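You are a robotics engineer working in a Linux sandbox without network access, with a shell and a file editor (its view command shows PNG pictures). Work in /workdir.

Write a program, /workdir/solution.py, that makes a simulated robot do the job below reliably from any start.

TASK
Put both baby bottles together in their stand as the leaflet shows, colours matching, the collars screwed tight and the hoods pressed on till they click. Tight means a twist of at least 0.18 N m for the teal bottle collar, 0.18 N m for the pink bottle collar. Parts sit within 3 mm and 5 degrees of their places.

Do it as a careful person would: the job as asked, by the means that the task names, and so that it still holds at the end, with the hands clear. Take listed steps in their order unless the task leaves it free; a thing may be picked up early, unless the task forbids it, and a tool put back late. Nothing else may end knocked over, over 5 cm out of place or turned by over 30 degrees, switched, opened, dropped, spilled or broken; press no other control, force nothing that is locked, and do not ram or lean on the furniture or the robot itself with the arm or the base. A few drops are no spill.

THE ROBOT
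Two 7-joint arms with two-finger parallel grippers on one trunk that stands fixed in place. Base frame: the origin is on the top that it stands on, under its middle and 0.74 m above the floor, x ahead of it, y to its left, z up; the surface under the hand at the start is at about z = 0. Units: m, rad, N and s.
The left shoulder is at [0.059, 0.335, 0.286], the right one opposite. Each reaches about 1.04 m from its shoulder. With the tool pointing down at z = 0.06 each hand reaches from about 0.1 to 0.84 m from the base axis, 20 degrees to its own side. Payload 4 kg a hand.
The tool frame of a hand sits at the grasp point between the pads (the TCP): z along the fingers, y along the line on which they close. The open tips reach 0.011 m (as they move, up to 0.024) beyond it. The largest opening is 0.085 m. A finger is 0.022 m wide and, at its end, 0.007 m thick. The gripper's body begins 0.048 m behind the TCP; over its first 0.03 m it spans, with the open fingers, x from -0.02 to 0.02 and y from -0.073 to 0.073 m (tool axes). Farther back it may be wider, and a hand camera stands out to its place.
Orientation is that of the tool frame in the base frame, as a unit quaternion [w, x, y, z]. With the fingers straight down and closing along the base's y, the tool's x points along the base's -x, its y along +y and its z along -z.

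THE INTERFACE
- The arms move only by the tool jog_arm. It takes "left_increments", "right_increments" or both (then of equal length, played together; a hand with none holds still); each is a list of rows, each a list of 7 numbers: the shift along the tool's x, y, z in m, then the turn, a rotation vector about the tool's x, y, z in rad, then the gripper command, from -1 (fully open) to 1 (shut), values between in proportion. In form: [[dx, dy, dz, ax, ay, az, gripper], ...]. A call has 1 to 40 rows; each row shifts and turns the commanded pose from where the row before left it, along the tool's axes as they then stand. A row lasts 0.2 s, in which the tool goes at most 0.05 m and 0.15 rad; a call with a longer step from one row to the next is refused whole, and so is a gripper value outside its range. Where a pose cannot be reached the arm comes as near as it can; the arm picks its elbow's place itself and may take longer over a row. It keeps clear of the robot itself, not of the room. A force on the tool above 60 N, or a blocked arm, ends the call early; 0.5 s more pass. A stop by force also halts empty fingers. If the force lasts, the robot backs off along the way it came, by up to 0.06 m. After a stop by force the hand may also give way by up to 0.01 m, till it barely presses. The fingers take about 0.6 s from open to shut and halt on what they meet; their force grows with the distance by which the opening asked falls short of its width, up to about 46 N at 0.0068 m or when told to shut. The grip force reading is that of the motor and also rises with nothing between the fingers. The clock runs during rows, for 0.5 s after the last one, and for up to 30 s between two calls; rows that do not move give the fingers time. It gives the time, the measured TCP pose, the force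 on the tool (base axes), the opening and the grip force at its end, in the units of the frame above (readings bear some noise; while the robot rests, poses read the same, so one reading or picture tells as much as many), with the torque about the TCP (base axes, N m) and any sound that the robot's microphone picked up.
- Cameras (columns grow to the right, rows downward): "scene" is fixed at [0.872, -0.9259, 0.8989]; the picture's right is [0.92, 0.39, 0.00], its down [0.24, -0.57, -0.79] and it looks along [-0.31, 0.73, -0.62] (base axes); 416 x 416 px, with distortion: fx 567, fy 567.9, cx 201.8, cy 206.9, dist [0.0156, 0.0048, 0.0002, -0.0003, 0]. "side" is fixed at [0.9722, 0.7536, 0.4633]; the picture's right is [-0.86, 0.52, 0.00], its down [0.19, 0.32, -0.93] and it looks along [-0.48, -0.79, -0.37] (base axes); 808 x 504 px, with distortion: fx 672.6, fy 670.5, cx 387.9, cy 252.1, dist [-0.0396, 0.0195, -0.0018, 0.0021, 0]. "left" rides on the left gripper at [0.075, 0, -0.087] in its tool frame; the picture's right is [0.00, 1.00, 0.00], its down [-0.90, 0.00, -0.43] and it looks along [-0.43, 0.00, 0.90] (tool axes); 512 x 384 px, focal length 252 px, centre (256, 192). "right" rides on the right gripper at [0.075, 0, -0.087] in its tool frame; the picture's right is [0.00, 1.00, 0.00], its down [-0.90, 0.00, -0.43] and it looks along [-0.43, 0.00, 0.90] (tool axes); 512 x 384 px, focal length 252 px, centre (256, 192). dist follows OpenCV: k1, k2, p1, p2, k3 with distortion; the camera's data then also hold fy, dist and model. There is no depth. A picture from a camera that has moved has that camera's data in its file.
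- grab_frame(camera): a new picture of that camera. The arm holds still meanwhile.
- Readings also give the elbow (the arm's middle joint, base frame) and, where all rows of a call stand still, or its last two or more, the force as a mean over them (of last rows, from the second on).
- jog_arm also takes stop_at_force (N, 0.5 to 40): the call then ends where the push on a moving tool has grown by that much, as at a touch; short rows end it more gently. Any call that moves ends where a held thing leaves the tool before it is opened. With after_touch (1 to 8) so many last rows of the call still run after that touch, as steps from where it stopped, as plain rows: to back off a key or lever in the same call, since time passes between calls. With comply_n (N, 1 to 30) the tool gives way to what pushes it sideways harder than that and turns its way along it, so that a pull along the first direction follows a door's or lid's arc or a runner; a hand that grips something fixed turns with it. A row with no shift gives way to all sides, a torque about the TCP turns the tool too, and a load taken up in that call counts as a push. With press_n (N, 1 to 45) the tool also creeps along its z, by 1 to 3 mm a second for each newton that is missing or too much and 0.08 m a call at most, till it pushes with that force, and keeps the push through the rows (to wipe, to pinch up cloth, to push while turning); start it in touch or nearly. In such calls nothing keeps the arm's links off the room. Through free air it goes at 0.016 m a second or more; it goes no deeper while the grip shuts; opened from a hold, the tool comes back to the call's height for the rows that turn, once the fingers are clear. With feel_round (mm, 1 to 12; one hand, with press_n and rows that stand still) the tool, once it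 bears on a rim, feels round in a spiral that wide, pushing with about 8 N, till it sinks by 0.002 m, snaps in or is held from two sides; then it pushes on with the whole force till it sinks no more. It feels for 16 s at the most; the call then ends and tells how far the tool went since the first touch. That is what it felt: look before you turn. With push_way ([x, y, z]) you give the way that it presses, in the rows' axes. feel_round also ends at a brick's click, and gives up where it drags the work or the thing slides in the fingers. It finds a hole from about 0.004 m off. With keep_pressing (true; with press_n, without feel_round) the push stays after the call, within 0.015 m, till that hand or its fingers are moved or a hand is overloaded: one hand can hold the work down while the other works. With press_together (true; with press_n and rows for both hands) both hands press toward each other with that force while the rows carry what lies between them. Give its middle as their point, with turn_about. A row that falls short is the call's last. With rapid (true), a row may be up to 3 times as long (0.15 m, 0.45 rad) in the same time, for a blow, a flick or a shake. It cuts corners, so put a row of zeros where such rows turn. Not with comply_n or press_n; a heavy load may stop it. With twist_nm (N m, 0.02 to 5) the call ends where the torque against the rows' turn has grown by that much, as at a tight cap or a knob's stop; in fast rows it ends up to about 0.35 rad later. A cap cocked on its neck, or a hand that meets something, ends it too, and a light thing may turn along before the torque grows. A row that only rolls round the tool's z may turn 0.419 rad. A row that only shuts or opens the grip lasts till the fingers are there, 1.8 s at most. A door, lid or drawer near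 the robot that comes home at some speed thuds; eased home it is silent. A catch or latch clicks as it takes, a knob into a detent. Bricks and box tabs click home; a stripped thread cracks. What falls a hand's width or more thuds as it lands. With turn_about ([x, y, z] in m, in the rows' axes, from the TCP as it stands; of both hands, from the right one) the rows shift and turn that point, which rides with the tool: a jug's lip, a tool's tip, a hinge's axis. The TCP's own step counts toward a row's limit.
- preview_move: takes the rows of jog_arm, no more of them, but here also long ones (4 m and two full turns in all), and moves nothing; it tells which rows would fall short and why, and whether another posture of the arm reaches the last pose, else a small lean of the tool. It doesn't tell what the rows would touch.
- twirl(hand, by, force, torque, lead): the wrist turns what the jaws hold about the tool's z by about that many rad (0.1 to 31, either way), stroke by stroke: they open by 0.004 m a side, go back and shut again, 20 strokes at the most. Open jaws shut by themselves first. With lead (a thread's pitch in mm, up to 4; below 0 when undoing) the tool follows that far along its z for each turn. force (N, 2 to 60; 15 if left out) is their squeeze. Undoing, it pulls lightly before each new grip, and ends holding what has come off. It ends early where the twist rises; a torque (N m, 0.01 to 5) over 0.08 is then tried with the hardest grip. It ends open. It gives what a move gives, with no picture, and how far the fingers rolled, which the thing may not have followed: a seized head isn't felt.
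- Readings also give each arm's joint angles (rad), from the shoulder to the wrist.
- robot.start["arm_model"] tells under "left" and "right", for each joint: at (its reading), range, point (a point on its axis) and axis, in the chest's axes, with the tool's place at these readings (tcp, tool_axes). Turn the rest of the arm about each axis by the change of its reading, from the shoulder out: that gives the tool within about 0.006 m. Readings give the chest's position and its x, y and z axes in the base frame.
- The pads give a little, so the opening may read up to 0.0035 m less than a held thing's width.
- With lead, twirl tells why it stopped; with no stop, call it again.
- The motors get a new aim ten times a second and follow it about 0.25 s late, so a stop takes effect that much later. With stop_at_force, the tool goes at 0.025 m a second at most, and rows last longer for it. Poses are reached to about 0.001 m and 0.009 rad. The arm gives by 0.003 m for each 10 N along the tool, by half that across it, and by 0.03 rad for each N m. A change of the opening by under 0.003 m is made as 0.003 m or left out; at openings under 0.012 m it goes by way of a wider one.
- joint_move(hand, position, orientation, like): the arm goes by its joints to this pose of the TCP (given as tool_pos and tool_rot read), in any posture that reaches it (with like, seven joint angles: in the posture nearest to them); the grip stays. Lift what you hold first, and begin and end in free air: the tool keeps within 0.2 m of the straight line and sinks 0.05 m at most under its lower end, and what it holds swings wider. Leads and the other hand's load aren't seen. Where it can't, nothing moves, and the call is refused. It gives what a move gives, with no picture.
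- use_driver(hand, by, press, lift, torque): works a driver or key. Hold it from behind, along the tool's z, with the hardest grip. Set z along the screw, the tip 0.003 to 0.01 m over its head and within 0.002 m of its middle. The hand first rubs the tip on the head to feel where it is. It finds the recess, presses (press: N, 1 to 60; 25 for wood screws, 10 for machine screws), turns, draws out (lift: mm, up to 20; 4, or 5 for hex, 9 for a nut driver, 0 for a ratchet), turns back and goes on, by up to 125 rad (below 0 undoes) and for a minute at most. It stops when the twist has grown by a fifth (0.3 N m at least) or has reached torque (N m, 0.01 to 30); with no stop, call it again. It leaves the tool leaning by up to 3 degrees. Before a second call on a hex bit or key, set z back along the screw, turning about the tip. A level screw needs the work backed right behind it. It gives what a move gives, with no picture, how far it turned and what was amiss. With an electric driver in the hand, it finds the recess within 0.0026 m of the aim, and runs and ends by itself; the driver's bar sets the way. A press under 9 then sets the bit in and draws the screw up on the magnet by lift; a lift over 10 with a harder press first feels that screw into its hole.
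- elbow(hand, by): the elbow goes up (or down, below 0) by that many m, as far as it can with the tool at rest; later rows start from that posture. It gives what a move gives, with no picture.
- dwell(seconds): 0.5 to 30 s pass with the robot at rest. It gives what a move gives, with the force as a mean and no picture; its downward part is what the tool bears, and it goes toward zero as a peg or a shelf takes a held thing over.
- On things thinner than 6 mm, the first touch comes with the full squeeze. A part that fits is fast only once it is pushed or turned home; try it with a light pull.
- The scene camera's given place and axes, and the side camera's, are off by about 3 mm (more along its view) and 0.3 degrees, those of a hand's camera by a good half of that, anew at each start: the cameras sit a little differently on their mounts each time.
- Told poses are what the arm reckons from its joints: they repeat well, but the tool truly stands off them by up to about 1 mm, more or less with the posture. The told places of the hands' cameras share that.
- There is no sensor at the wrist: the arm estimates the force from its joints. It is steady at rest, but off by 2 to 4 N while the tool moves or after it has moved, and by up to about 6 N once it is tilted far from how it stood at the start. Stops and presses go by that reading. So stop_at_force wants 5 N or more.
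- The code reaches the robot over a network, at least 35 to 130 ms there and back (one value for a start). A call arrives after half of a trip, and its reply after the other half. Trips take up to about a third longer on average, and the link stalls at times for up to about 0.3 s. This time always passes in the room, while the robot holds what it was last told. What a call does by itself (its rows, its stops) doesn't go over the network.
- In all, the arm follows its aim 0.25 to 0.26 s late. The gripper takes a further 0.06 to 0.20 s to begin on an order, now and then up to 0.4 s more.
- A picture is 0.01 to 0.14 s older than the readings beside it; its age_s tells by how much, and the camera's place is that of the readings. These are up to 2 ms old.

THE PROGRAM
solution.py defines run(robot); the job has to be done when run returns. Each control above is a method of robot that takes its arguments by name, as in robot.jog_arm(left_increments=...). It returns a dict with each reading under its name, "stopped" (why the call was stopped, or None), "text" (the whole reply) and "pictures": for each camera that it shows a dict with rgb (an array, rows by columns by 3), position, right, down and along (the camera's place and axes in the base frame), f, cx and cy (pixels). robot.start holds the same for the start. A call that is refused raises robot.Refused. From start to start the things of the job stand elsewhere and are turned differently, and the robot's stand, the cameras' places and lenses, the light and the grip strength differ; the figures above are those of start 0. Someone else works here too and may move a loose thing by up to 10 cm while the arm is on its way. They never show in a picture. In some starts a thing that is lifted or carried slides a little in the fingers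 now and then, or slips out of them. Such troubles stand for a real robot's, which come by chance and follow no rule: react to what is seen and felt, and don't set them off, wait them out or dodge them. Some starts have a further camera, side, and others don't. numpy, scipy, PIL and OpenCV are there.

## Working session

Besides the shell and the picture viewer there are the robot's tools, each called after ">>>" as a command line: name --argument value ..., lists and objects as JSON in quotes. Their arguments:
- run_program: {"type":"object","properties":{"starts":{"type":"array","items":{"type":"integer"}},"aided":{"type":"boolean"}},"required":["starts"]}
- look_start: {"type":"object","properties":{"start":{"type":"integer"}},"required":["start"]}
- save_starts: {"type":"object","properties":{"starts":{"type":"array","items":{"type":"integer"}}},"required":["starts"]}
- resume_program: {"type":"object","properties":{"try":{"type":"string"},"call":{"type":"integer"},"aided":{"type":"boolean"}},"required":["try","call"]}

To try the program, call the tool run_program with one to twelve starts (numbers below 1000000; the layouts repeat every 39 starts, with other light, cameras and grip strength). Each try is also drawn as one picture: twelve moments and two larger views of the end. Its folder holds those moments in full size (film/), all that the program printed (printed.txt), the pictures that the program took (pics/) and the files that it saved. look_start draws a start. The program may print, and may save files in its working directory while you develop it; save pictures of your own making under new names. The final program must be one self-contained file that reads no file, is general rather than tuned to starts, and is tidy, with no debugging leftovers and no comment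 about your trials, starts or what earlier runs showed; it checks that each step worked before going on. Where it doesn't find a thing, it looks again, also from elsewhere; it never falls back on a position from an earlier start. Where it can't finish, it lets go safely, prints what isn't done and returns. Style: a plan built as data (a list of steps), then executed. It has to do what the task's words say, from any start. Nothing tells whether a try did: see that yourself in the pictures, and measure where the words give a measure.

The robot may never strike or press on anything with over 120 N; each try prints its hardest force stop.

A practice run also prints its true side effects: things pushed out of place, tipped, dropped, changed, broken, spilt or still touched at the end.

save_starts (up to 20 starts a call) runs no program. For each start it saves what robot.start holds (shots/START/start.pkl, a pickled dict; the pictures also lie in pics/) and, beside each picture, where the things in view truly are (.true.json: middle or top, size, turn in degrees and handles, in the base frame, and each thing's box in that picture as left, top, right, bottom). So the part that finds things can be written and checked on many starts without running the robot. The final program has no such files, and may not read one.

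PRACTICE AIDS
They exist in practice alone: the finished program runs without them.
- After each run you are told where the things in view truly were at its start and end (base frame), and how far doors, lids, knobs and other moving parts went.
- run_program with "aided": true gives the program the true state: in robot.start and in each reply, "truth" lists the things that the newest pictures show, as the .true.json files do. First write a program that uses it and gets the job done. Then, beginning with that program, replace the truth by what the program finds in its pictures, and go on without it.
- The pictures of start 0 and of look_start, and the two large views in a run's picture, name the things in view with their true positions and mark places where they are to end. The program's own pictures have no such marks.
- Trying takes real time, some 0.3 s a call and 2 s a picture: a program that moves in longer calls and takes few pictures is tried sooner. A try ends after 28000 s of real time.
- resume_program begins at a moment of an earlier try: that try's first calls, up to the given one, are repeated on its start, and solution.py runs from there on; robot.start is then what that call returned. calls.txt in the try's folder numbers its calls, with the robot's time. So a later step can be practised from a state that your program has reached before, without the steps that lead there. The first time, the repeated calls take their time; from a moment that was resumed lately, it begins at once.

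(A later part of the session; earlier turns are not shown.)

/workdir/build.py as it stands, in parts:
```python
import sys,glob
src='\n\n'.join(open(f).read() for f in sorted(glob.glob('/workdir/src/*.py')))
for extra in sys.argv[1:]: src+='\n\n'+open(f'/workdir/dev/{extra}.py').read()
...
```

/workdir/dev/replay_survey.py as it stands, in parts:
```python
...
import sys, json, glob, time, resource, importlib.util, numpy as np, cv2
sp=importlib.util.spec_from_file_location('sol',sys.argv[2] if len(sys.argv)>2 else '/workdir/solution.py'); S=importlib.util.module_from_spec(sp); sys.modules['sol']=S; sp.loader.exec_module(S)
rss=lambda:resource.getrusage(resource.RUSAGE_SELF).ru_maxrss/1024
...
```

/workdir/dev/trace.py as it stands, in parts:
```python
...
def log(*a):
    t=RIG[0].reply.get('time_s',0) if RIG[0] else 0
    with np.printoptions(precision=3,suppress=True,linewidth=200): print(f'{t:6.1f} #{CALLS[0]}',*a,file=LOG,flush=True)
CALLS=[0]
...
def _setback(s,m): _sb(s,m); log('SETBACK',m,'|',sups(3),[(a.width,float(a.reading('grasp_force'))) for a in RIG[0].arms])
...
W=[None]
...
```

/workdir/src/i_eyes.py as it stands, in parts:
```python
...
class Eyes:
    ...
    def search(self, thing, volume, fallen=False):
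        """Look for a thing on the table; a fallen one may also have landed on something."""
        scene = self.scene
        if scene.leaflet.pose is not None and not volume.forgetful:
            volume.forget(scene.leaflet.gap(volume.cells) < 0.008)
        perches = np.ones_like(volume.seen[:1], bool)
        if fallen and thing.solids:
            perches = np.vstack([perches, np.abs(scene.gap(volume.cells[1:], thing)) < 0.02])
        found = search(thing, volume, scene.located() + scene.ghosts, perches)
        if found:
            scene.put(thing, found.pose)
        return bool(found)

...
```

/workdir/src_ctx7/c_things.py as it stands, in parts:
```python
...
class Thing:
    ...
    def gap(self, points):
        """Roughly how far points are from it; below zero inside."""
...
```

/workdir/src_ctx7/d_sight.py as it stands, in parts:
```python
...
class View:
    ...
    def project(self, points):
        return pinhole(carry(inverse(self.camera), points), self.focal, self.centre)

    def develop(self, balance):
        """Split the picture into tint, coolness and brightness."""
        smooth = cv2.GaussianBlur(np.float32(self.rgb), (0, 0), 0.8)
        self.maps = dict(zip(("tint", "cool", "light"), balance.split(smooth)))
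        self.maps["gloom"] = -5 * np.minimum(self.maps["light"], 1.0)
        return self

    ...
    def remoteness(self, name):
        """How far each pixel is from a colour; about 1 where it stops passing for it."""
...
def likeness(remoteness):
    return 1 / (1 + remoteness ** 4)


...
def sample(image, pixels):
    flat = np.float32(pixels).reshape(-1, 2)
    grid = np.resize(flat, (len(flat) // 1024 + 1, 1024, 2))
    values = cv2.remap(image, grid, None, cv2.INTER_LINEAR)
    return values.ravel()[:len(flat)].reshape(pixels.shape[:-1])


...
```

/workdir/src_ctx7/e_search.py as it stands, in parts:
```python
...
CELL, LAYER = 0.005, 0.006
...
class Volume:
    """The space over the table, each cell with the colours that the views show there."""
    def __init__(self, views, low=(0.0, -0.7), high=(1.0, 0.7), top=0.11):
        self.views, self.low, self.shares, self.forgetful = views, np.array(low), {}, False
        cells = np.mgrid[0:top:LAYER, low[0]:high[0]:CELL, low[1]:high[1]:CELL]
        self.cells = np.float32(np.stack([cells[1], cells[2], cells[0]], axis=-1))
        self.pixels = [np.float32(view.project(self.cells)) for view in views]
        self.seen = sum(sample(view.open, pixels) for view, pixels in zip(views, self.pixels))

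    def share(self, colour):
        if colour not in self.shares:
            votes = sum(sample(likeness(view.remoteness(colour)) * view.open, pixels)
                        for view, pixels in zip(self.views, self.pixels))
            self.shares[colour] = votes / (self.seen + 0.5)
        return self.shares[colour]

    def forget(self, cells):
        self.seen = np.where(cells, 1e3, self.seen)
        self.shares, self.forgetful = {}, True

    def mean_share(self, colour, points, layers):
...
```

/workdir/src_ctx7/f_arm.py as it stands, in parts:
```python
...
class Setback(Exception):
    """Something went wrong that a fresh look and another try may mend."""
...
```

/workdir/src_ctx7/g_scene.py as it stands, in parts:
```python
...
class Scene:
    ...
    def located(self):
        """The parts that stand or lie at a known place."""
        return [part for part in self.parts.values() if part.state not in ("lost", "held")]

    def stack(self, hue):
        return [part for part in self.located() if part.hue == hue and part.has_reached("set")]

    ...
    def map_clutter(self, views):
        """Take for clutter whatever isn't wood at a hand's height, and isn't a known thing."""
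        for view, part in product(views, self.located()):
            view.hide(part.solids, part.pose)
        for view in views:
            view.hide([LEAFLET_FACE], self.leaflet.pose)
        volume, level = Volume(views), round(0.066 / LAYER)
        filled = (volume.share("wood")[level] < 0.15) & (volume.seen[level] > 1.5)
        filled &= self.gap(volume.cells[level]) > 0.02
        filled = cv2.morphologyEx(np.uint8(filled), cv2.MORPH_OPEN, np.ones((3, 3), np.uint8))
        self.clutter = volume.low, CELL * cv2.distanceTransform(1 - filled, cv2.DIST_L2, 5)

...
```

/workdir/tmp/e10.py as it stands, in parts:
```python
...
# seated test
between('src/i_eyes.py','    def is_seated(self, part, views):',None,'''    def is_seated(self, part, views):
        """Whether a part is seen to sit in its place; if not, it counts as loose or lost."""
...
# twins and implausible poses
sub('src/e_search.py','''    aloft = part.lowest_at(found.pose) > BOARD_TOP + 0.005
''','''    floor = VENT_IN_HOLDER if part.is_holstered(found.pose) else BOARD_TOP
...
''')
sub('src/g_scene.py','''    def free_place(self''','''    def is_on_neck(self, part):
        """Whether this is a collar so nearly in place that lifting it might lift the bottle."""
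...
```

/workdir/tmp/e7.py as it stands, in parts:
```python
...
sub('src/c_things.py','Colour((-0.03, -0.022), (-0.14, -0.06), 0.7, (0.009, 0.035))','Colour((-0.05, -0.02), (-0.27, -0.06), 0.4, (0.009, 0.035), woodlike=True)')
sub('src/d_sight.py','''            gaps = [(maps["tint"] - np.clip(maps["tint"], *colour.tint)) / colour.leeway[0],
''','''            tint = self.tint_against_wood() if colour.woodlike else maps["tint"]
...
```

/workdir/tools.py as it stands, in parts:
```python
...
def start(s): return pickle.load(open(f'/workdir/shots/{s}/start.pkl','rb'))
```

```bash
cd /workdir && cat dev/ed.py && python3 - <<'E'
import sys; sys.path.insert(0,'/workdir')
def sub(f,a,b):
    p='/workdir/src/'+f; s=open(p).read(); assert s.count(a)==1,(f,a,s.count(a)); open(p,'w').write(s.replace(a,b))
sub('e_search.py','''        cells = np.mgrid[0:top:LAYER, low[0]:high[0]:CELL, low[1]:high[1]:CELL]
        self.cells = np.float32(np.stack([cells[1], cells[2], cells[0]], axis=-1))
        self.pixels = [np.float32(view.project(self.cells)) for view in views]
        self.seen = sum(sample(view.open, pixels) for view, pixels in zip(views, self.pixels))

    def share(self, colour):
        if colour not in self.shares:
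            votes = sum(sample(likeness(view.remoteness(colour)) * view.open, pixels)
                        for view, pixels in zip(self.views, self.pixels))
            self.shares[colour] = votes / (self.seen + 0.5)
        return self.shares[colour]

    def forget(self, cells):
        self.seen = np.where(cells, 1e3, self.seen)
        self.shares, self.forgetful = {}, True
''','''        x, y = np.float32(np.mgrid[low[0]:high[0]:CELL, low[1]:high[1]:CELL])
        self.cells = np.array([np.dstack([x, y, np.full_like(x, z)])
                               for z in np.arange(0, top, LAYER)])
        self.seen = self.gather(view.open for view in views)

    def gather(self, images):
        """For every cell, the sum of what the images, one for each view, show there."""
        total = np.zeros(self.cells.shape[:3], np.float32)
        for view, image in zip(self.views, images):
            for layer, cells in zip(total, self.cells):
                layer += view.spread_out(image, cells[0, 0], CELL, layer.shape)
        return total

    def share(self, colour):
        if colour not in self.shares:
            votes = (likeness(view.remoteness(colour)) * view.open for view in self.views)
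            self.shares[colour] = self.gather(votes) / (self.seen + 0.5)
        return self.shares[colour]

    def forget(self, thing):
        """Disregard what is seen in the cells that a thing takes up."""
        for seen, cells in zip(self.seen, self.cells):
            seen[thing.gap(cells) < 0.008] = 1e3
        self.shares, self.forgetful = {}, True
''')
sub('d_sight.py','''    def develop(self, balance):''','''    def spread_out(self, image, corner, step, shape):
        """An image of this view, laid on a level grid whose rows follow x and columns y."""
        lens = np.c_[np.eye(3, 2) * self.focal, np.r_[self.centre, 1]]
        grid = np.c_[[0, step, 0], [step, 0, 0], corner - self.camera[:3, 3]]
        return cv2.warpPerspective(image, lens @ self.camera[:3, :3].T @ grid, shape[::-1],
                                   flags=cv2.INTER_LINEAR | cv2.WARP_INVERSE_MAP)

    def develop(self, balance):''')
sub('i_eyes.py','''            volume.forget(scene.leaflet.gap(volume.cells) < 0.008)
        perches = np.ones_like(volume.seen[:1], bool)
        if fallen and thing.solids:
            perches = np.vstack([perches, np.abs(scene.gap(volume.cells[1:], thing)) < 0.02])
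        found = search(thing, volume, scene.located() + scene.ghosts, perches)
''','''            volume.forget(scene.leaflet)
        perches = [np.ones_like(volume.seen[0], bool)]
        if fallen and thing.solids:
            perches += [np.abs(scene.gap(cells, thing)) < 0.02 for cells in volume.cells[1:]]
        found = search(thing, volume, scene.located() + scene.ghosts, np.array(perches))
''')
E
python3 build.py && python3 dev/replay_survey.py 030_start2064; python3 -c "import cv2; print(cv2.__version__, cv2.getNumThreads())"
```

```text
def sub(p,a,b):
    p='/workdir/'+p; s=open(p).read(); assert s.count(a)==1,(p,s.count(a),a); open(p,'w').write(s.replace(a,b))
def between(p,a,b,new):
    p='/workdir/'+p; s=open(p).read(); i=s.index(a); j=s.index(b,i) if b else len(s); open(p,'w').write(s[:i]+new+s[j:])
2219 lines
after import 78 MB
survey 5.5 s, peak 300 MB
stand loose [ 5.378e-01 -3.580e-02 -1.000e-04]
leaflet loose [ 2.091e-01 -2.600e-02 -1.000e-04]
pink bottle loose [0.4156 0.1278 0.0575]
teal bottle loose [ 0.5078 -0.2239  0.058 ]
pink vent loose [0.429  0.2543 0.0625]
teal vent loose [ 0.4352 -0.3197  0.0624]
pink nipple loose [0.5237 0.3142 0.03  ]
teal nipple loose [ 0.4027 -0.2621  0.03  ]
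pink collar loose [0.5151 0.2308 0.0194]
teal collar loose [ 0.6028 -0.2239  0.0192]
pink hood loose [0.6389 0.2418 0.034 ]
teal hood loose [ 0.6523 -0.3547  0.0308]
[['blue', 'clear', 'cool', 'gloom', 'honey', 'light', 'pale pink', 'pale teal', 'paper', 'pink', 'pink trim', 'teal', 'teal trim', 'tint', 'wood']] [dtype('float32'), dtype('float32'), dtype('float32'), dtype('float32'), dtype('float32'), dtype('float32'), dtype('float32'), dtype('float32'), dtype('float32'), dtype('float32'), dtype('float32'), dtype('float32'), dtype('float32'), dtype('float32'), dtype('float32')]
4.12.0 2
```

```bash
cd /workdir && cat src/h_planner.py
```

```text
# ---------------------------------------------------------------- planning moves

CAMERA = frame((0.075, 0, -0.087), np.array([(0, 1, 0), (-0.9, 0, -0.43), (-0.43, 0, 0.9)]).T)
FIELD = np.array([1.0, 0.75])
SAFE_FLOOR = 0.115
STANDOFF, LIFT, PARTING = 0.055, 0.075, 0.14
PLAY = 0.02
SLANTS = np.radians([0, 12, -12, 24, -24, 36, -36, 46, -46, 56, -56])
STEEP_SLANTS = np.radians(np.arange(60, 301, 15))
YAWS = np.radians(np.arange(0, 360, 15))
HANDOVER_COST = 1.3
MEETING_SPOTS = np.array(list(product((0.42, 0.5, 0.58), (-0.18, 0, 0.18), (0.2, 0.27))))
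ELBOW_ROOM = np.vstack([circle(*ring) for ring in ((25, 20), (45, 25), (65, 60), (85, 100))])
# Ways to straddle a part: the play between it and the open fingers, an offset, and a cost.
STRADDLES = ((PLAY, 0, 0), (0.012, 0, 0.3), (PLAY, 0.007, 0.4), (PLAY, -0.007, 0.4),
             (0.012, 0.004, 0.7), (0.012, -0.004, 0.7), (0.007, 0, 0.9))


@dataclass(eq=False)
class Hold:
    """A tool's pose in a part's frame, the part's width there, and a cost."""
    pose: np.ndarray
    girth: float
    cost: float


@dataclass
class Move:
    """Where an arm is to work, how it holds the part there, and the path to near it."""
    arm: Arm
    pose: np.ndarray
    hold: Hold = None
    opening: float = FULL_OPENING
    path: list = None


def cheapest_first(options):
    """The choices out of (cost, choice) pairs that have a finite cost, in order of it."""
    return [choice for cost, choice in sorted(options, key=lambda pair: pair[0]) if cost < np.inf]


def spun(pose, yaw):
    return pose @ frame(rotation=turn(UP * yaw))


def hold_at(part, height, slant, tip, girth, cost):
    """A hold with a point of the pads, given from their tip, on the part's axis; if it fits."""
    pose = tool_pose(UP * height, 0, [0, slant, 0]) @ frame(np.subtract(tip, UP * reach(girth)))
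    palm = carry(part.pose @ pose, lattice(finger_slabs(0)[-1], 0.01))
    return [Hold(pose, girth, cost)] if part.gap(palm).min() > 0.002 else []


def top_holds(part):
    """Holds from which a part can be stood up; the pads' lower corner keeps its height."""
    grip = GRIPS[part.kind]
    for (rank, tips), slant in product(enumerate(grip.tips), SLANTS):
        sine, cosine = np.sin(slant), np.cos(slant)
        aside, back = 0.006 * sine, 0.003 + 0.009 * sine ** 2
        height = tips + (0.011 - abs(aside)) * abs(sine) + back * cosine
        yield from hold_at(part, height, slant, (aside, 0, back), grip.width,
                           0.15 * rank + 0.3 * bool(slant) + slant ** 2)


def side_holds(part):
    """Holds from the side or from below, after which a part has to change hands."""
    for (rank, (height, girth)), slant in product(enumerate(GRIPS[part.kind].waists), STEEP_SLANTS):
        for depth, cost in ((0.008, 0), (0.004, 0.2)):
            yield from hold_at(part, height, slant, (0, 0, depth), girth, 0.15 * rank + cost)


def upright_tool(seat, foot, yaw):
    """The tool's pose that stands a part, held at seat, upright on a given foot."""
    lean = swing(tool_pose(foot, yaw)[:3, :3] @ seat[:3, 2], UP)
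    pose = tool_pose(foot, yaw, lean)
    return shifted(pose, -pose[:3, :3] @ seat[:3, 3])


def easy_yaw(arm, point):
    """The yaw that leaves the wrist's last joint near the middle of its range."""
    x, y, _ = point - arm.shoulder
    return np.arctan2(y, x) + np.pi


def strain(arm, pose, most_lean=1.25):
    """A cost for an awkward tool pose; endless where the wrist is out of the arm's range."""
    stretch = np.linalg.norm(backed(pose, 0.31)[:3, 3] - arm.shoulder)
    if not 0.27 < stretch < 0.715 or -pose[2, 2] < np.cos(most_lean):
        return np.inf
    yaw, lean = yaw_and_lean(pose)
    nearby = np.linalg.norm((arm.pose - pose)[:2, 3]) < 0.16
    turns = np.abs(wrapped(yaw - np.array([easy_yaw(arm, pose[:3, 3]), arm.yaw])))
    return turns @ [0.1, 0.15 * nearby] + lean @ lean + 10 * max(stretch - 0.68, 0)


def aimed(point, ray, distance, rotation):
    """A tool pose whose camera has a point at a distance along a ray, given in the tool's axes."""
    return frame(point - rotation @ (CAMERA[:3, 3] + unit(ray) * distance), rotation)


def sight_margin(pose, balls, point):
    """The angle by which a hand's camera sees a point clear of its fingers, load and borders."""
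    ray = unit(carry(inverse(pose @ CAMERA), point))
    near = carry(inverse(CAMERA), balls[balls[:, 2] > -0.06, :3])
    nearest = np.arccos((near @ ray / np.linalg.norm(near, axis=1)).max())
    return min(nearest, *(np.arctan(FIELD) - np.arctan2(np.abs(ray[:2]), ray[2])))


def swept(pose, girth, distance):
    """Points of a hand that opens from a part and draws back."""
    stages = [(girth, 0)] + [(girth + PLAY, back) for back in np.linspace(0, distance, 4)]
    return np.vstack([carry(backed(pose, back), hand_balls(width)[:, :3])
                      for width, back in stages])


class Planner:
    """Finds tool poses and paths that an arm can reach and that are clear of the scene."""

    def __init__(self, rig, scene):
        self.rig, self.scene = rig, scene

    @staticmethod
    def balls(arm):
        """Balls that cover a hand and its load, in the tool's frame."""
        if not arm.load:
            return hand_balls(max(arm.width, arm.asked))
        points = carry(arm.seat, np.vstack(arm.load.solids)[::3])
        return np.vstack([hand_balls(arm.width), np.c_[points, np.full(len(points), 0.002)]])

    def gap(self, points, arm=None, without=None):
        """How far points are from the scene and, if they are an arm's, from the other arm."""
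        gaps = self.scene.gap(points, without)
        if arm is None:
            return gaps
        other = self.rig.other(arm)
        hand = carry(other.pose, [(0.02, 0, z) for z in (-0.24, -0.17, -0.1, -0.03)])
        balls = np.vstack([other.chain.link_balls(other.joints), np.c_[hand, np.full(4, 0.09)]])
        distances = cdist(points.reshape(-1, 3), balls[:, :3]) - balls[:, 3]
        return np.minimum(gaps, distances.min(axis=1).reshape(gaps.shape))

    def room(self, poses, balls, arm=None, without=None):
        """The least room that balls in the tool's frame have in any of some poses."""
        points = np.array([carry(pose, balls[:, :3]) for pose in poses])
        return (self.gap(points, arm, without) - balls[:, 3]).min()

    def room_in_clutter(self, poses, balls):
        points = np.array([carry(pose, balls[:, :3]) for pose in poses])
        return (self.scene.clutter_gap(points) - balls[:, 3]).min()

    def crowding(self, poses, balls, without):
        """A cost for working close to things, to clutter or to the boards; endless in touch."""
        if self.room(poses[:1], balls[::4], without=without) < -0.002:
            return np.inf
        room, clutter = self.room(poses, balls, without=without), self.room_in_clutter(poses, balls)
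        low = max(BOARD_TOP + 0.003 - carry(poses[0], balls[:, :3])[:, 2].min(), 0)
        return (np.inf if room < -0.002 else
                40 * max(0.012 - room, 0) + np.clip(80 * (0.008 - clutter), 0, 1.5) + 30 * low)

    def can_follow(self, arm, path):
        trail = arm.chain.follow(arm.joints, path)
        if trail is None:
            return False
        links = np.vstack([arm.chain.link_balls(joints)[3:] for joints in trail[::2] + trail[-1:]])
        return self.gap(links[:, :3], arm).min() > FAR - 1e-6

    @staticmethod
    def waypoints(arm, goal, balls):
        """Ways to a goal: straight, over the top of things, or by a place near the shoulder."""
        def raised(pose, floor):
            return shifted(pose, UP * max(floor - carry(pose, balls[:, :3])[:, 2].min(), 0))

        start = arm.pose
        step = inverse(start) @ goal
        if np.linalg.norm(step[:3, 3]) < 0.12 and np.trace(step[:3, :3]) > 2.9:
            yield [start], [goal]
        for floor in (SAFE_FLOOR, 0.18, 0.29):
            yield [start, raised(start, floor)], [raised(goal, floor), goal]
        for floor, end, ends in product((0.18, 0.29), (start, goal), (SAFE_FLOOR, 0.0)):
            spot = arm.shoulder + 0.42 * unit((end[:3, 3] - arm.shoulder) * [1, 1, 0])
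            hubs = [raised(tool_pose(spot * [1, 1, 0], yaw_and_lean(pose)[0]), floor)
                    for pose in (start, goal)]
            yield [start, raised(start, ends), hubs[0]], [hubs[1], raised(goal, ends), goal]

    def route(self, arm, goal, onward=()):
        """A clear path to a goal, after which the arm can go onward; or None."""
        balls, ends = self.balls(arm), [arm.pose, goal]
        wanted = min(0.015, self.room(ends, balls, arm) - 0.002)
        wanted_in_clutter = min(0.005, self.room_in_clutter(ends, balls) - 0.005)
        for outward, inward in self.waypoints(arm, goal, balls):
            for across in sorted((glide(outward[-1], inward[0], n) for n in (0, 1, -1)), key=len):
                path = through(outward) + across + through(inward)
                if (self.can_follow(arm, path + list(onward))
                        and self.room(path, balls, arm) > wanted
                        and self.room_in_clutter(path, balls) > wanted_in_clutter):
                    return path
        return None

    def first_route(self, arm, goals):
        """A path to the first of some goals that is clear and within reach; or None."""
        balls = self.balls(arm)
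        for goal in goals:
            if strain(arm, goal) < np.inf and self.room([goal], balls, arm) > 0.012:
                path = self.route(arm, goal)
                if path:
                    return path
        return None

    def reach_any(self, arm, goals, purpose):
        path = self.first_route(arm, goals)
        if not path:
            raise Setback(f"the {arm.side} arm has no way to {purpose}")
        return path

    def viewpoint(self, arm, point, yaw, side, nearest):
        """A path to where the camera sees a point from one side, past the fingers."""
        outward, points = unit(np.cross(-UP, point - arm.shoulder)), self.balls(arm)[:, :3]
        goals = [aimed(point, (-0.15, 0.42 * side, 1), nearest + farther,
                       tool_pose(point, yaw + turned, outward * lean)[:3, :3])
                 for lean, turned, farther in product((0, 0.4, -0.4, 0.7),
                                                      (0, 0.8, -0.8, 1.6, -1.6, np.pi),
                                                      (0, 0.04, 0.08, 0.13, 0.2))]
        high = [goal for goal in goals if carry(goal, points)[:, 2].min() > SAFE_FLOOR]
        return self.reach_any(arm, high, "look")

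    def vantage(self, arm, point):
        """A path to where the camera sees the other hand's load from the side; or None."""
        ray, closing, options = (-0.16, 0, 1), self.rig.other(arm).pose[:3, 1], []
        bearings = np.linspace(-1.2, 1.2, 7)
        for bearing, yaw, distance in product(bearings, YAWS[::3], (0.26, 0.32, 0.39)):
            sight = unit([np.sin(bearing), -np.cos(bearing) * arm.outward, -0.62])
            upright = tool_pose(point, yaw)[:3, :3]
            goal = aimed(point, ray, distance, turn(swing(upright @ ray, sight)) @ upright)
            cost = 0.3 * abs(bearing) - 1.5 * abs(sight @ closing) + 6 * distance
            options.append((cost + strain(arm, goal), goal))
        return self.first_route(arm, cheapest_first(options))

    def threshold(self, arm, pose, top):
        """A path to where a part hangs beside its place, with the top of its stack in view."""
        seat, balls, options = SEATS[arm.load.kind], self.balls(arm), []
        hover = shifted(pose, UP * (max(seat.clear, SAFE_FLOOR) - seat.home))
        for spoke, distance, rise in product(SPOKES[::2], (0.085, 0.11), (0, 0.03)):
            goal = shifted(hover, spoke * distance + UP * rise)
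            cost = (self.scene.hazard(arm.load.middle_at(goal @ arm.seat)) + strain(arm, goal)
                    + 8 * max(0.22 - sight_margin(goal, balls, top), 0)
                    + 3 * (np.linalg.norm((goal - arm.pose)[:3, 3]) + distance + rise))
            options.append((cost, goal))
        return self.reach_any(arm, cheapest_first(options), "come near the stand")

    def stand_back(self, arm):
        """Take an arm out to its own side, high over the table."""
        if arm.pose[1, 3] * arm.outward < 0.44 or arm.pose[2, 3] < 0.3:
            spots = [np.array([ahead, 0.46 * arm.outward, 0.34]) for ahead in (0.44, 0.3)]
            goals = [tool_pose(spot, easy_yaw(arm, spot) + yaw)
                     for spot, yaw in product(spots, (0, 1, -1, 2, -2, np.pi))]
            arm.move(self.reach_any(arm, goals, "stand back"))
            arm.square_up()

    def engage(self, arm):
        """Get the other arm out of this one's way."""
        self.stand_back(self.rig.other(arm))
        return arm

    def grasp(self, part, arms):
        """The best grasp of a part from which it can get to its place; or None.

        Each check takes longer than the one before, so only the cheapest option gets its next.
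        """
        options, onward_costs = [], {}
        holds = [(hold, 0) for hold in top_holds(part)]
        holds += [(hold, HANDOVER_COST) for hold in side_holds(part)]
        for (hold, extra), yaw, (rank, arm) in product(holds, YAWS, enumerate(arms)):
            pose = spun(part.pose, yaw) @ hold.pose
            cost = hold.cost + extra + 0.6 * rank + strain(arm, pose)
            for play, offset, worse in STRADDLES if cost < np.inf else ():
                move = Move(arm, shifted(pose, pose[:3, 1] * offset), hold, hold.girth + play)
                options.append((cost + worse, len(options), "crowding", extra, move))
        heapq.heapify(options)
        while options and options[0][0] < np.inf:
            cost, index, pending, extra, move = heapq.heappop(options)
            arm, pose, hold = move.arm, move.pose, move.hold
            if pending == "crowding":
                cost += self.grasp_crowding(part, move)
                heapq.heappush(options, (cost, index, "sequel", extra, move))
            elif pending == "sequel":
                if (arm, hold) not in onward_costs:
                    onward_costs[arm, hold] = self.sequel_cost(arm, part, hold)
                cost += onward_costs[arm, hold] - extra
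                heapq.heappush(options, (cost, index, "route", 0, move))
            else:
                start = backed(pose, STANDOFF)
                move.path = self.route(arm, start, through([start, pose, shifted(pose, UP * LIFT)]))
                if move.path:
                    return move
        return None

    def grasp_crowding(self, part, move):
        pose, wide = move.pose, hand_balls(move.opening)
        if carry(pose, wide[:, :3])[:, 2].min() < min(part.lowest_at(part.pose), BOARD_TOP) + 0.002:
            return np.inf
        cost = self.crowding([pose] + glide(pose, backed(pose, STANDOFF), stride=0.02), wide, part)
        shut = hand_balls(move.hold.girth)
        return cost if cost < np.inf and self.room([pose], shut, without=part) > -0.002 else np.inf

    def sequel_cost(self, arm, part, hold):
        """What it takes to get a part to its place once it is held like this."""
        seat = inverse(hold.pose)
        if self.placements(arm, part, seat, self.scene.place_of(part)):
            return 0
        return HANDOVER_COST if any(self.handovers(arm, part, hold)) else np.inf

    def pushes(self, part):
        """Lines along which a fingertip pushes a part into the open: cost, start and end."""
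        body, floor = carry(part.pose, np.vstack(part.solids)[::3]), part.lowest_at(part.pose)
        bulk = part.bulk_at(part.pose) * [1, 1, 0]
        for way, length in product(SPOKES[::2], (0.035, 0.065, 0.1)):
            rooms = [self.scene.gap(body + way * far + UP * 0.004, part).min()
                     for far in np.linspace(0, length, 6)]
            goal = bulk + way * length
            if min(rooms) > min(rooms[0], 0.002) - 0.002 and self.scene.clutter_gap(goal) > 0.04:
                offsets = (body - bulk) @ np.c_[way, np.cross(UP, way)]
                behind = offsets[np.abs(offsets[:, 1]) < 0.02, 0].min() - 0.013
                tip = bulk + way * behind + UP * max(floor + 0.004, BOARD_TOP + 0.003)
                cramped = np.mean(self.scene.gap(goal + ELBOW_ROOM, part) < 0.012)
                yield 8 * cramped + 5 * length, tip - way * 0.008, tip + way * length

    def nudge(self, part, arm):
        """How to push a part that can't be gripped: a move to the start, and the end."""
        balls, options = hand_balls(0.0), []
        leans = [np.zeros(3), *SPOKES[::6] * 0.3, *SPOKES[::6] * 0.6]
        for (cost, start, end), yaw, lean in product(self.pushes(part), YAWS[::2], leans):
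            tip = start + UP * 0.01 * np.linalg.norm(lean)
            pose = backed(tool_pose(tip, yaw, lean), reach(0.0))
            options.append((cost + strain(arm, pose), (pose, shifted(pose, end - start))))
        for pose, end in cheapest_first(options):
            above = shifted(pose, UP * STANDOFF)
            if (self.room([pose, end], balls[::5], without=part) > 0
                    and self.room(glide(above, pose, stride=0.02), balls) > 0
                    and self.room(glide(pose, end, stride=0.02), balls, without=part) > 0):
                path = self.route(arm, above, through([above, pose, end, shifted(end, UP * LIFT)]))
                if path:
                    return Move(arm, pose, opening=0.0, path=path), end
        raise Setback(f"there is no way to get at the {part.name}")

    def lift(self, arm):
        """A path up for a part just gripped; a lying one first comes clear of what it touches."""
        balls, best = self.balls(arm), (-np.inf, None)
        lying = abs(arm.load.pose[2, 2]) < 0.8
        for shift in [np.zeros(3)] + list(SPOKES[::3] * 0.02 + UP * 0.006) * bool(lying):
            aside = shifted(arm.pose, shift + UP * 0.004)
            path = glide(aside, shifted(aside, UP * LIFT), stride=0.02)
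            merit = min(self.room([aside] + path, balls), 0.004) - 0.05 * np.linalg.norm(shift)
            best = max(best, (merit, [aside] + path), key=lambda option: option[0])
        return best[1]

    def placements(self, arm, part, seat, place):
        """Tool poses that stand a part in a place with room to let go, the best first."""
        wide, options = hand_balls(GRIPS[part.kind].width + PLAY), []
        rise = UP * (SEATS[part.kind].clear - SEATS[part.kind].home)
        for yaw in YAWS if -seat[2, 2] > np.cos(max(SLANTS) + 0.15) else ():
            pose = upright_tool(seat, place[:3, 3], yaw)
            cost = max(strain(arm, pose), strain(arm, shifted(pose, rise)))
            if cost < np.inf:
                poses = [pose, shifted(pose, rise / 2), backed(pose, 0.03)]
                options.append((cost + self.crowding(poses, wide, part), pose))
        return cheapest_first(options)

    def placement(self, arm, place):
        """How to bring a held part to a place, with a path to where it hangs clear; or None."""
        seat = SEATS[arm.load.kind]
        for pose in self.placements(arm, arm.load, arm.seat, place):
            start = shifted(pose, UP * (seat.clear - seat.home))
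            path = self.route(arm, start, through([start, pose, backed(pose, STANDOFF)]))
            if path:
                return Move(arm, pose, path=path)
        return None

    def approach(self, arm, pose):
        """A path to where a hand can go straight on to a part that the other one holds."""
        start = backed(pose, PARTING)
        return self.route(arm, start, glide(start, pose))

    def handovers(self, giver, part, hold):
        """Pairs of a pose in which to offer a part, and the hold that the other hand takes."""
        taker, place = self.rig.other(giver), self.scene.place_of(part)
        giving = cKDTree(swept(hold.pose, hold.girth, 0.06))
        for top in sorted(top_holds(part), key=lambda top: top.cost):
            takes = [Hold(spun(np.eye(4), yaw) @ top.pose, top.girth, top.cost) for yaw in YAWS]
            rooms = [min(giving.query(swept(take.pose, take.girth, 0.06),
                                      distance_upper_bound=0.02)[0].min(), 0.02) for take in takes]
            if max(rooms) > 0.009 and self.placements(taker, part, inverse(top.pose), place):
                takes = [take for take, room in zip(takes, rooms) if room > max(rooms) - 0.001]
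                yield from islice(self.meetings(giver, part, hold, takes), 16)

    def meetings(self, giver, part, hold, takes):
        """Poses in mid-air where both arms are at ease with a part between them."""
        taker, middle = self.rig.other(giver), carry(inverse(hold.pose), UP * part.height / 2)
        spots = [(self.scene.hazard(spot) + 2 * spot[2] + np.linalg.norm(spot - part.middle), spot)
                 for spot in MEETING_SPOTS]
        for spot in cheapest_first(spots):
            options = []
            for lean, yaw, take in product((0, 0.4, 0.8, 1.2, 1.5), YAWS, takes):
                pose = tool_pose((0, 0, 0), yaw, [-lean * giver.outward, 0, 0])
                pose = shifted(pose, spot - carry(pose, middle))
                other = pose @ inverse(hold.pose) @ take.pose
                if other[1, 2] * giver.outward > -0.1:
                    cost = strain(giver, pose, 1.6) + strain(taker, other, 1.6)
                    options.append((cost, (pose, other, take)))
            for pose, other, take in cheapest_first(options)[:3]:
                points = np.vstack([swept(pose, hold.girth, PARTING),
                                    swept(other, take.girth, PARTING)])[::3]
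                if points[:, 2].min() > SAFE_FLOOR and self.scene.gap(points, part).min() > 0.025:
                    yield pose, take
```

```bash
cd /workdir && sed -n '15,75p' runs/030_start2062/calls.txt | tr '\n' ';'; echo; tail -22 runs/030_start2062/calls.txt | tr '\n' ';'; echo; cat dev/trace.py; cat dev/ev.sh
```

```text
15 11.7 s grab_frame;16 22.7 s jog_arm;17 25.4 s jog_arm;18 25.4 s grab_frame;19 27.4 s jog_arm;20 27.4 s grab_frame;21 29.6 s jog_arm;22 29.7 s grab_frame;23 30.7 s jog_arm;24 33.5 s jog_arm;25 38.3 s jog_arm;26 40.1 s jog_arm;27 44.6 s jog_arm;28 51.2 s jog_arm;29 51.3 s grab_frame;30 51.3 s grab_frame;31 58.5 s jog_arm;32 59.6 s jog_arm;33 62.4 s jog_arm;34 63.5 s jog_arm;35 64.5 s jog_arm;36 66.8 s jog_arm;37 70.5 s jog_arm;38 73.5 s jog_arm;39 80.7 s jog_arm;40 80.8 s grab_frame;41 80.9 s grab_frame;42 86.2 s jog_arm;43 87.1 s jog_arm;44 88.4 s jog_arm;45 89.2 s jog_arm;46 90.3 s jog_arm;47 97.3 s jog_arm;48 98.7 s jog_arm;49 101.2 s jog_arm;50 101.2 s grab_frame;51 101.2 s grab_frame;52 104.5 s jog_arm;53 106.6 s jog_arm;54 107.5 s jog_arm;55 110.9 s jog_arm;56 112.5 s jog_arm;57 113.8 s jog_arm;58 115.2 s jog_arm;59 115.2 s grab_frame;60 116.8 s jog_arm;61 116.8 s grab_frame;62 118.5 s jog_arm;63 118.6 s grab_frame;64 120.2 s jog_arm;65 120.2 s grab_frame;66 122.0 s jog_arm;67 122.0 s grab_frame;68 123.0 s jog_arm;69 126.0 s jog_arm;70 127.3 s jog_arm;71 129.0 s jog_arm;72 130.5 s jog_arm;73 134.3 s jog_arm;74 134.4 s grab_frame;75 134.4 s grab_frame;
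378 635.3 s jog_arm;379 640.0 s jog_arm;380 641.1 s jog_arm;381 642.5 s jog_arm;382 643.8 s jog_arm;383 643.9 s grab_frame;384 645.4 s jog_arm;385 645.5 s grab_frame;386 648.9 s jog_arm;387 651.6 s jog_arm;388 651.6 s grab_frame;389 653.2 s jog_arm;390 653.2 s grab_frame;391 654.7 s jog_arm;392 658.0 s jog_arm;393 660.1 s jog_arm;394 662.3 s jog_arm;395 663.0 s jog_arm;396 663.8 s jog_arm;397 664.5 s jog_arm;398 665.5 s jog_arm;399 668.6 s jog_arm;
# ---- development hooks: log to a file, record every view
import pickle, time, traceback
LOG=open('log.txt','w'); TRUTH={}; RIG=[None]; VIEWS=[]
def log(*a):
    t=RIG[0].reply.get('time_s',0) if RIG[0] else 0
    with np.printoptions(precision=3,suppress=True,linewidth=200): print(f'{t:6.1f} #{CALLS[0]}',*a,file=LOG,flush=True)
CALLS=[0]
class Spy:
    def __init__(s,r): s._r=r; s.start=r.start; s.Refused=r.Refused
    def __getattr__(s,n):
        f=getattr(s._r,n)
        def g(**k):
            r=f(**k); CALLS[0]+=1
            if r.get('truth'): TRUTH['now']=r['truth']
            h=[l for l in r.get('text','').splitlines() if 'heard' in l]
            if h: log('   HEARD',h)
            if r.get('stopped') and 'as much as was asked' not in r['stopped']: log('   STOP',r['stopped'][:200])
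            return r
        return g
KEY={'stand':'stand','leaflet':'leaflet','bottle':'%s baby bottle','vent':'vent','nipple':'nipple','collar':'%s bottle collar','hood':'%s bottle hood'}
def true_of(t,pose):
    k=KEY[t.kind]; k=k%t.hue if '%' in k else k
    c=t.middle_at(pose); L=[x for x in TRUTH.get('now',[]) if k in x['name']]
    return min(L,key=lambda x:np.linalg.norm(np.array(x['centre'])-c)) if L else None
def err(t,pose=None):
    pose=t.pose if pose is None else pose
    x=true_of(t,pose); tilt=np.degrees(angle_between(pose[:3,2],UP))
    if x is None: return f'at {t.middle_at(pose)} tilt {tilt:.0f}'
    e=(t.middle_at(pose)-x['centre'])*1000
    return f"err {e[0]:.1f} {e[1]:.1f} {e[2] if t.solids else 0:.1f} tilt {tilt:.0f}/{x['tilt']}"
def wrap(cls,name,before=None,after=None):
    raw=cls.__dict__[name]; f=getattr(cls,name)
    def g(*a,**k):
        if before: before(*a,**k)
        t0=time.process_time()
        r=f(*a,**k)
        if after: after(r,*a,**k)
        return r
    setattr(cls,name,staticmethod(g) if isinstance(raw,staticmethod) else g)
FITS=[]
_fit=fit
def fit(*a,**k):
    r=_fit(*a,**k); FITS.append(r); del FITS[:-100]; return r
def sups(n): return ' '.join(f'{f.support:.2f}' for f in FITS[-n:])
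_init=Rig.__init__
def _rig(s,robot): _init(s,robot); RIG[0]=s
Rig.__init__=_rig
_sb=Setback.__init__
def _setback(s,m): _sb(s,m); log('SETBACK',m,'|',sups(3),[(a.width,float(a.reading('grasp_force'))) for a in RIG[0].arms])
Setback.__init__=_setback
_view=View.__init__
def _v(s,picture,side,tool,width):
    _view(s,picture,side,tool,width); a=[a for a in RIG[0].arms if a.side==side][0]
    ok,jpg=cv2.imencode('.png',picture['rgb'])
    VIEWS.append(dict(call=CALLS[0],side=side,pic={**{k:v for k,v in picture.items() if k!='rgb'},'png':jpg},pose=tool,width=width,truth=TRUTH.get('now'),load=a.load and (a.load.kind,a.load.hue,a.seat,a.girth),other=(RIG[0].other(a).pose,RIG[0].other(a).width),
      things={t.name:(t.pose,t.state) for t in [W[0].scene.stand,W[0].scene.leaflet,*W[0].scene.parts.values()]}))
View.__init__=_v
W=[None]
wrap(Worker,'__init__',after=lambda r,s,robot:W.__setitem__(0,s))
def hold_text(m):
    y,l=yaw_and_lean(m.pose); return f'op {(m.opening-m.hold.girth)*1e3:.0f} {m.arm.side} yaw {np.degrees(y):.0f} lean {np.degrees(np.linalg.norm(l)):.0f} rows {len(m.path)}'
wrap(Eyes,'survey',after=lambda r,s:log('survey',{k:(m*1000).round(1) for k,m in s.mounts.items()},[t.name for t in s.scene.parts.values() if t.pose is None]))
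wrap(Eyes,'confirm',after=lambda r,s,t,v:log('  confirm',t.name,len(v),err(t),sups(2)))
OLD=[None]
wrap(Eyes,'measure_load',before=lambda a,v:(OLD.__setitem__(0,a.seat),FITS.clear()),after=lambda r,a,v:log('  in hand',len(v),err(a.load),'unmoved %.2f best %.2f of %d'%(FITS[2].support,max(f.support for f in FITS[3:]),len(FITS)-3),err(a.load,max(FITS[3:],key=lambda f:f.support).pose),'w',a.width,'gf',a.reading('grasp_force'),*([] if OLD[0] is a.seat else ['SLID',((a.seat-OLD[0])[:3,3]*1000).round(1),'%.0f deg'%np.degrees(angle_between(a.seat[:3,2],OLD[0][:3,2]))])))
Q=[0]
wrap(Arm,'square_up',before=lambda s:Q.__setitem__(0,s.joints),after=lambda r,s:(Q[0]!=s.joints).any() and log('  square',s.side,Q[0].round(1),s.joints.round(1)))
wrap(Worker,'hand_over',before=lambda s,a:log('  HANDOVER',a.side))
wrap(Worker,'empty_hands',before=lambda s:[log('  ASIDE',a.side) for a in s.rig.arms if a.load])
wrap(Arm,'feel_round',after=lambda r,s:log('  feel round: foot z %.1f'%(s.load.pose[2,3]*1000),s.reading('force')))
wrap(Eyes,'track_down',after=lambda r,s,t,v:log('  track',r,len(s.scene.ghosts),'ghosts'))
wrap(Arm,'grip',after=lambda r,s,p,g,force=2:(force>2 or p.state=='held') and log('  grip',r,s.width,s.reading('grasp_force')))
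wrap(Eyes,'review',after=lambda r,s,v:r and log('  gone',[p.name for p in r]))
wrap(Worker,'stroke',after=lambda r,a,p:log('  stroke',p,'z %.1f sunk %.1f twist %.2f'%(r[0]*1e3,r[1]*1e3,r[2]),'w',a.width,a.joints.round(1)))
wrap(Eyes,'find',before=lambda s,t,p:log('  find',t.name),after=lambda r,s,t,p:log('  found',t.state,t.middle,err(t)))
wrap(Eyes,'sight_stack',after=lambda r,s,h,v:log('  stack',(r*1000).round(1),sups(1),*[err(p,shifted(p.pose,r)) for p in s.scene.stack(h)[-1:]]))
wrap(Eyes,'is_seated',after=lambda r,s,p,v:log('  seat',r,sups(2),'%.0f'%FITS[-1].points,'fit',err(p,FITS[-1].pose),'off',((p.middle_at(FITS[-1].pose)-p.middle_at(s.scene.place_of(p)))*1000).round(1)))
wrap(Planner,'nudge',after=lambda r,s,p,a:log('  NUDGE',r[0].arm.side,r[0].pose[:3,3],r[1][:3,3],np.degrees(yaw_and_lean(r[1])[1])))
wrap(Planner,'grasp',after=lambda r,s,p,a:r and log('  grasp',hold_text(r),'girth',r.hold.girth,'slant',round(np.degrees(angle_between(-r.pose[:3,2],p.pose[:3,2])))))
wrap(Worker,'lower_onto',before=lambda a,p,y,h:log('  lower',a.side,'slant %.0f'%np.degrees(np.arccos(-a.seat[2,2]))))
wrap(Arm,'feel_towards',after=lambda r,s,g,**k:log('  feel short %.1f'%(r*1000),'F',s.reading('force'),*(['foot z %.1f'%(s.load.pose[2,3]*1000)] if s.load else [])))
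def _play(r,s,poses,**k):
    if 'press_n' in k: log('  press',k['press_n'],'z %.1f'%(s.pose[2,3]*1000),'F',s.reading('force'),'T',s.reading('wrist_torque'),'w',s.width,'j7 %.2f'%s.joints[6],r or '')
wrap(Arm,'play',after=_play)
for n in('set_in','screw_tight','press_on'): wrap(Worker,n,before=lambda s,p,n=n:log(n.upper(),p.name,p.state))
_run=run
def run(robot):
    try: _run(Spy(robot))
    except Exception: log(traceback.format_exc()); print(traceback.format_exc()[-600:])
    finally:
        for t in W[0].scene.parts.values(): log('FINAL',t.name,t.state)
        log('END cpu %.0f'%time.process_time())
        e=W[0].eyes
        pickle.dump(dict(views=VIEWS,mounts=e.mounts,balances={k:(b.wood,b.gains) for k,b in e.balances.items()}),open('views.pkl','wb'))
#!/bin/bash
# ev.sh RUN [pattern]: the eventful lines of a log
grep -E "${2:-DROP|SETBACK|found|HANDOVER|NUDGE|ASIDE|SLID|gone|feel round|STOP|Error}" runs/$1/log.txt | cut -c1-${W:-150} | sed -e 's/ | [0-9. ]*\[(.*//' -e 's/  */ /g' | uniq -f2 -c | sed 's/^ *1 / /'
```

View /workdir/runs/030_start2062/film.png

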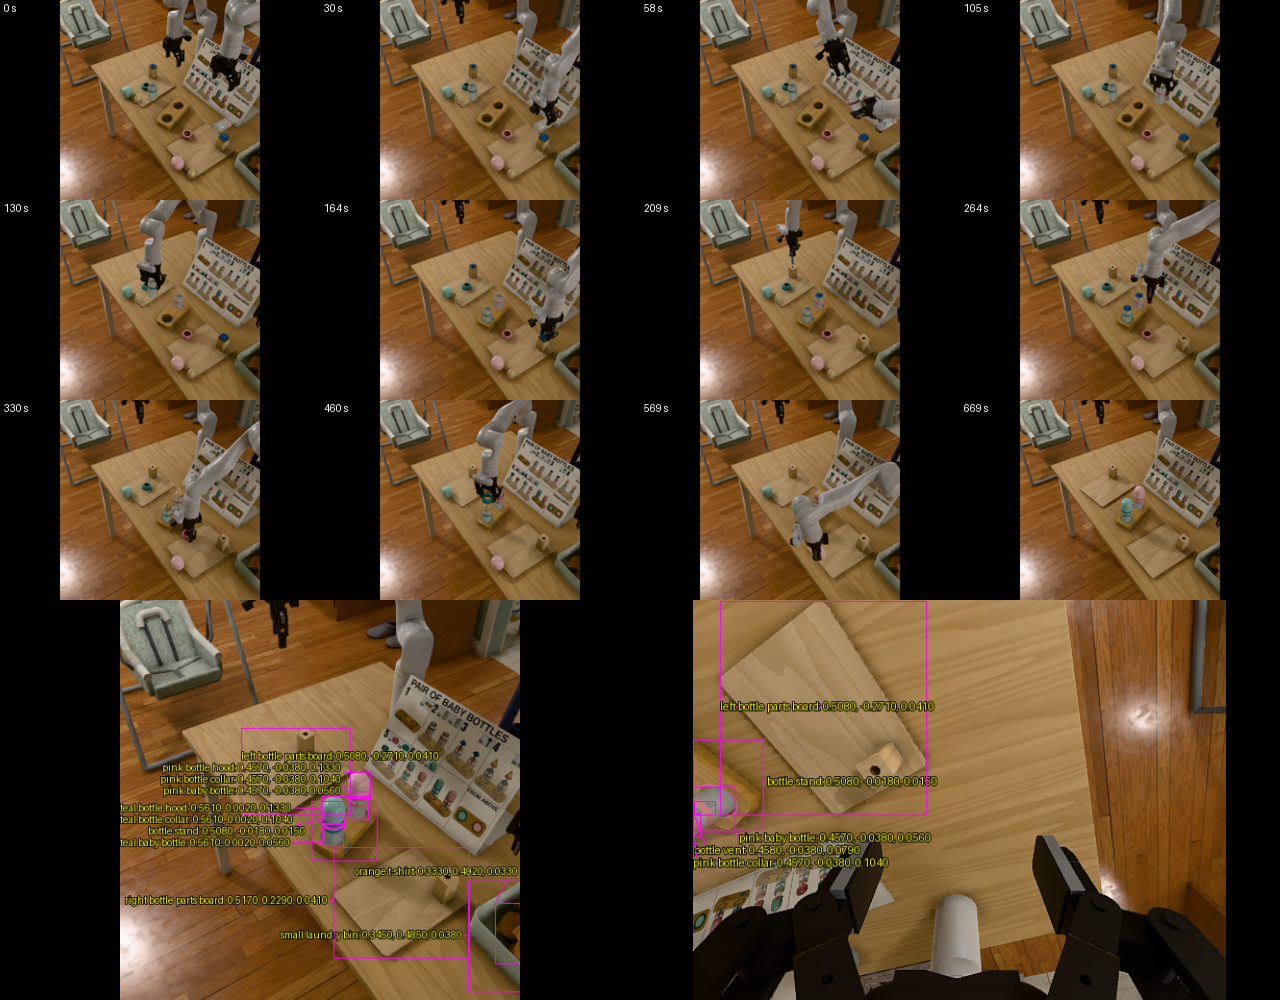

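```bash
cd /workdir && python3 - <<'E'
from dev.ed import sub
sub('src/g_scene.py','''        volume, level = Volume(views), round(0.066 / LAYER)
        filled = (volume.share("wood")[level] < 0.15) & (volume.seen[level] > 1.5)
        filled &= self.gap(volume.cells[level]) > 0.02
''','''        volume = Volume(views, top=0.07)
        filled = (volume.share("wood")[-1] < 0.15) & (volume.seen[-1] > 1.5)
        filled &= self.gap(volume.cells[-1]) > 0.02
''')
sub('dev/trace.py','''Setback.__init__=_setback
''','''def _setback2(s,m):
    _setback(s,m)
    if 'no way' in m:
        sc=W[0].scene; r=RIG[0]
        pickle.dump(dict(msg=m,reply={k:v for k,v in r.reply.items() if k!='pictures'},start={k:v for k,v in r.robot.start.items() if k!='pictures'},
          arms={a.side:(a.asked,a.girth,a.load and (a.load.kind,a.load.hue),a.seat) for a in r.arms},
          things={t.name:(t.pose,t.state) for t in [sc.stand,sc.leaflet,*sc.parts.values()]},clutter=sc.clutter,holders=list(sc.holders.values()),bumps=sc.bumps),open(f'noway_{CALLS[0]}.pkl','wb'))
Setback.__init__=_setback2
''')
sub('dev/trace.py',"log('END cpu %.0f'%time.process_time())","import resource; log('END cpu %.0f mem %.0f'%(time.process_time(),resource.getrusage(0).ru_maxrss/1024))")
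E
python3 -c "import numpy as np; print(np.arange(0,.07,.006)[-1])"; python3 build.py trace; grep -h "no way" runs/02[0-9]_*/printed.txt | sort | uniq -c; grep -l "no way" runs/02[0-9]_*/printed.txt
```

```text
0.066
2322 lines
      9 setback: there is no way to get at the pink vent
      1 setback: there is no way to hand the pink collar over
      1 setback: there is no way to set the pink hood down
      1 setback: there is no way to set the pink nipple down
      1 setback: there is no way to set the teal collar down
      9 setback: there is no way to take the pink nipple
     13 setback: there is no way to take the teal nipple
      9 setback: there is no way to take the teal vent
runs/021_start1002/printed.txt
runs/023_start1002/printed.txt
runs/024_start1010/printed.txt
runs/024_start1012/printed.txt
runs/024_start1013/printed.txt
runs/025_start1012/printed.txt
runs/026_start1046/printed.txt
```

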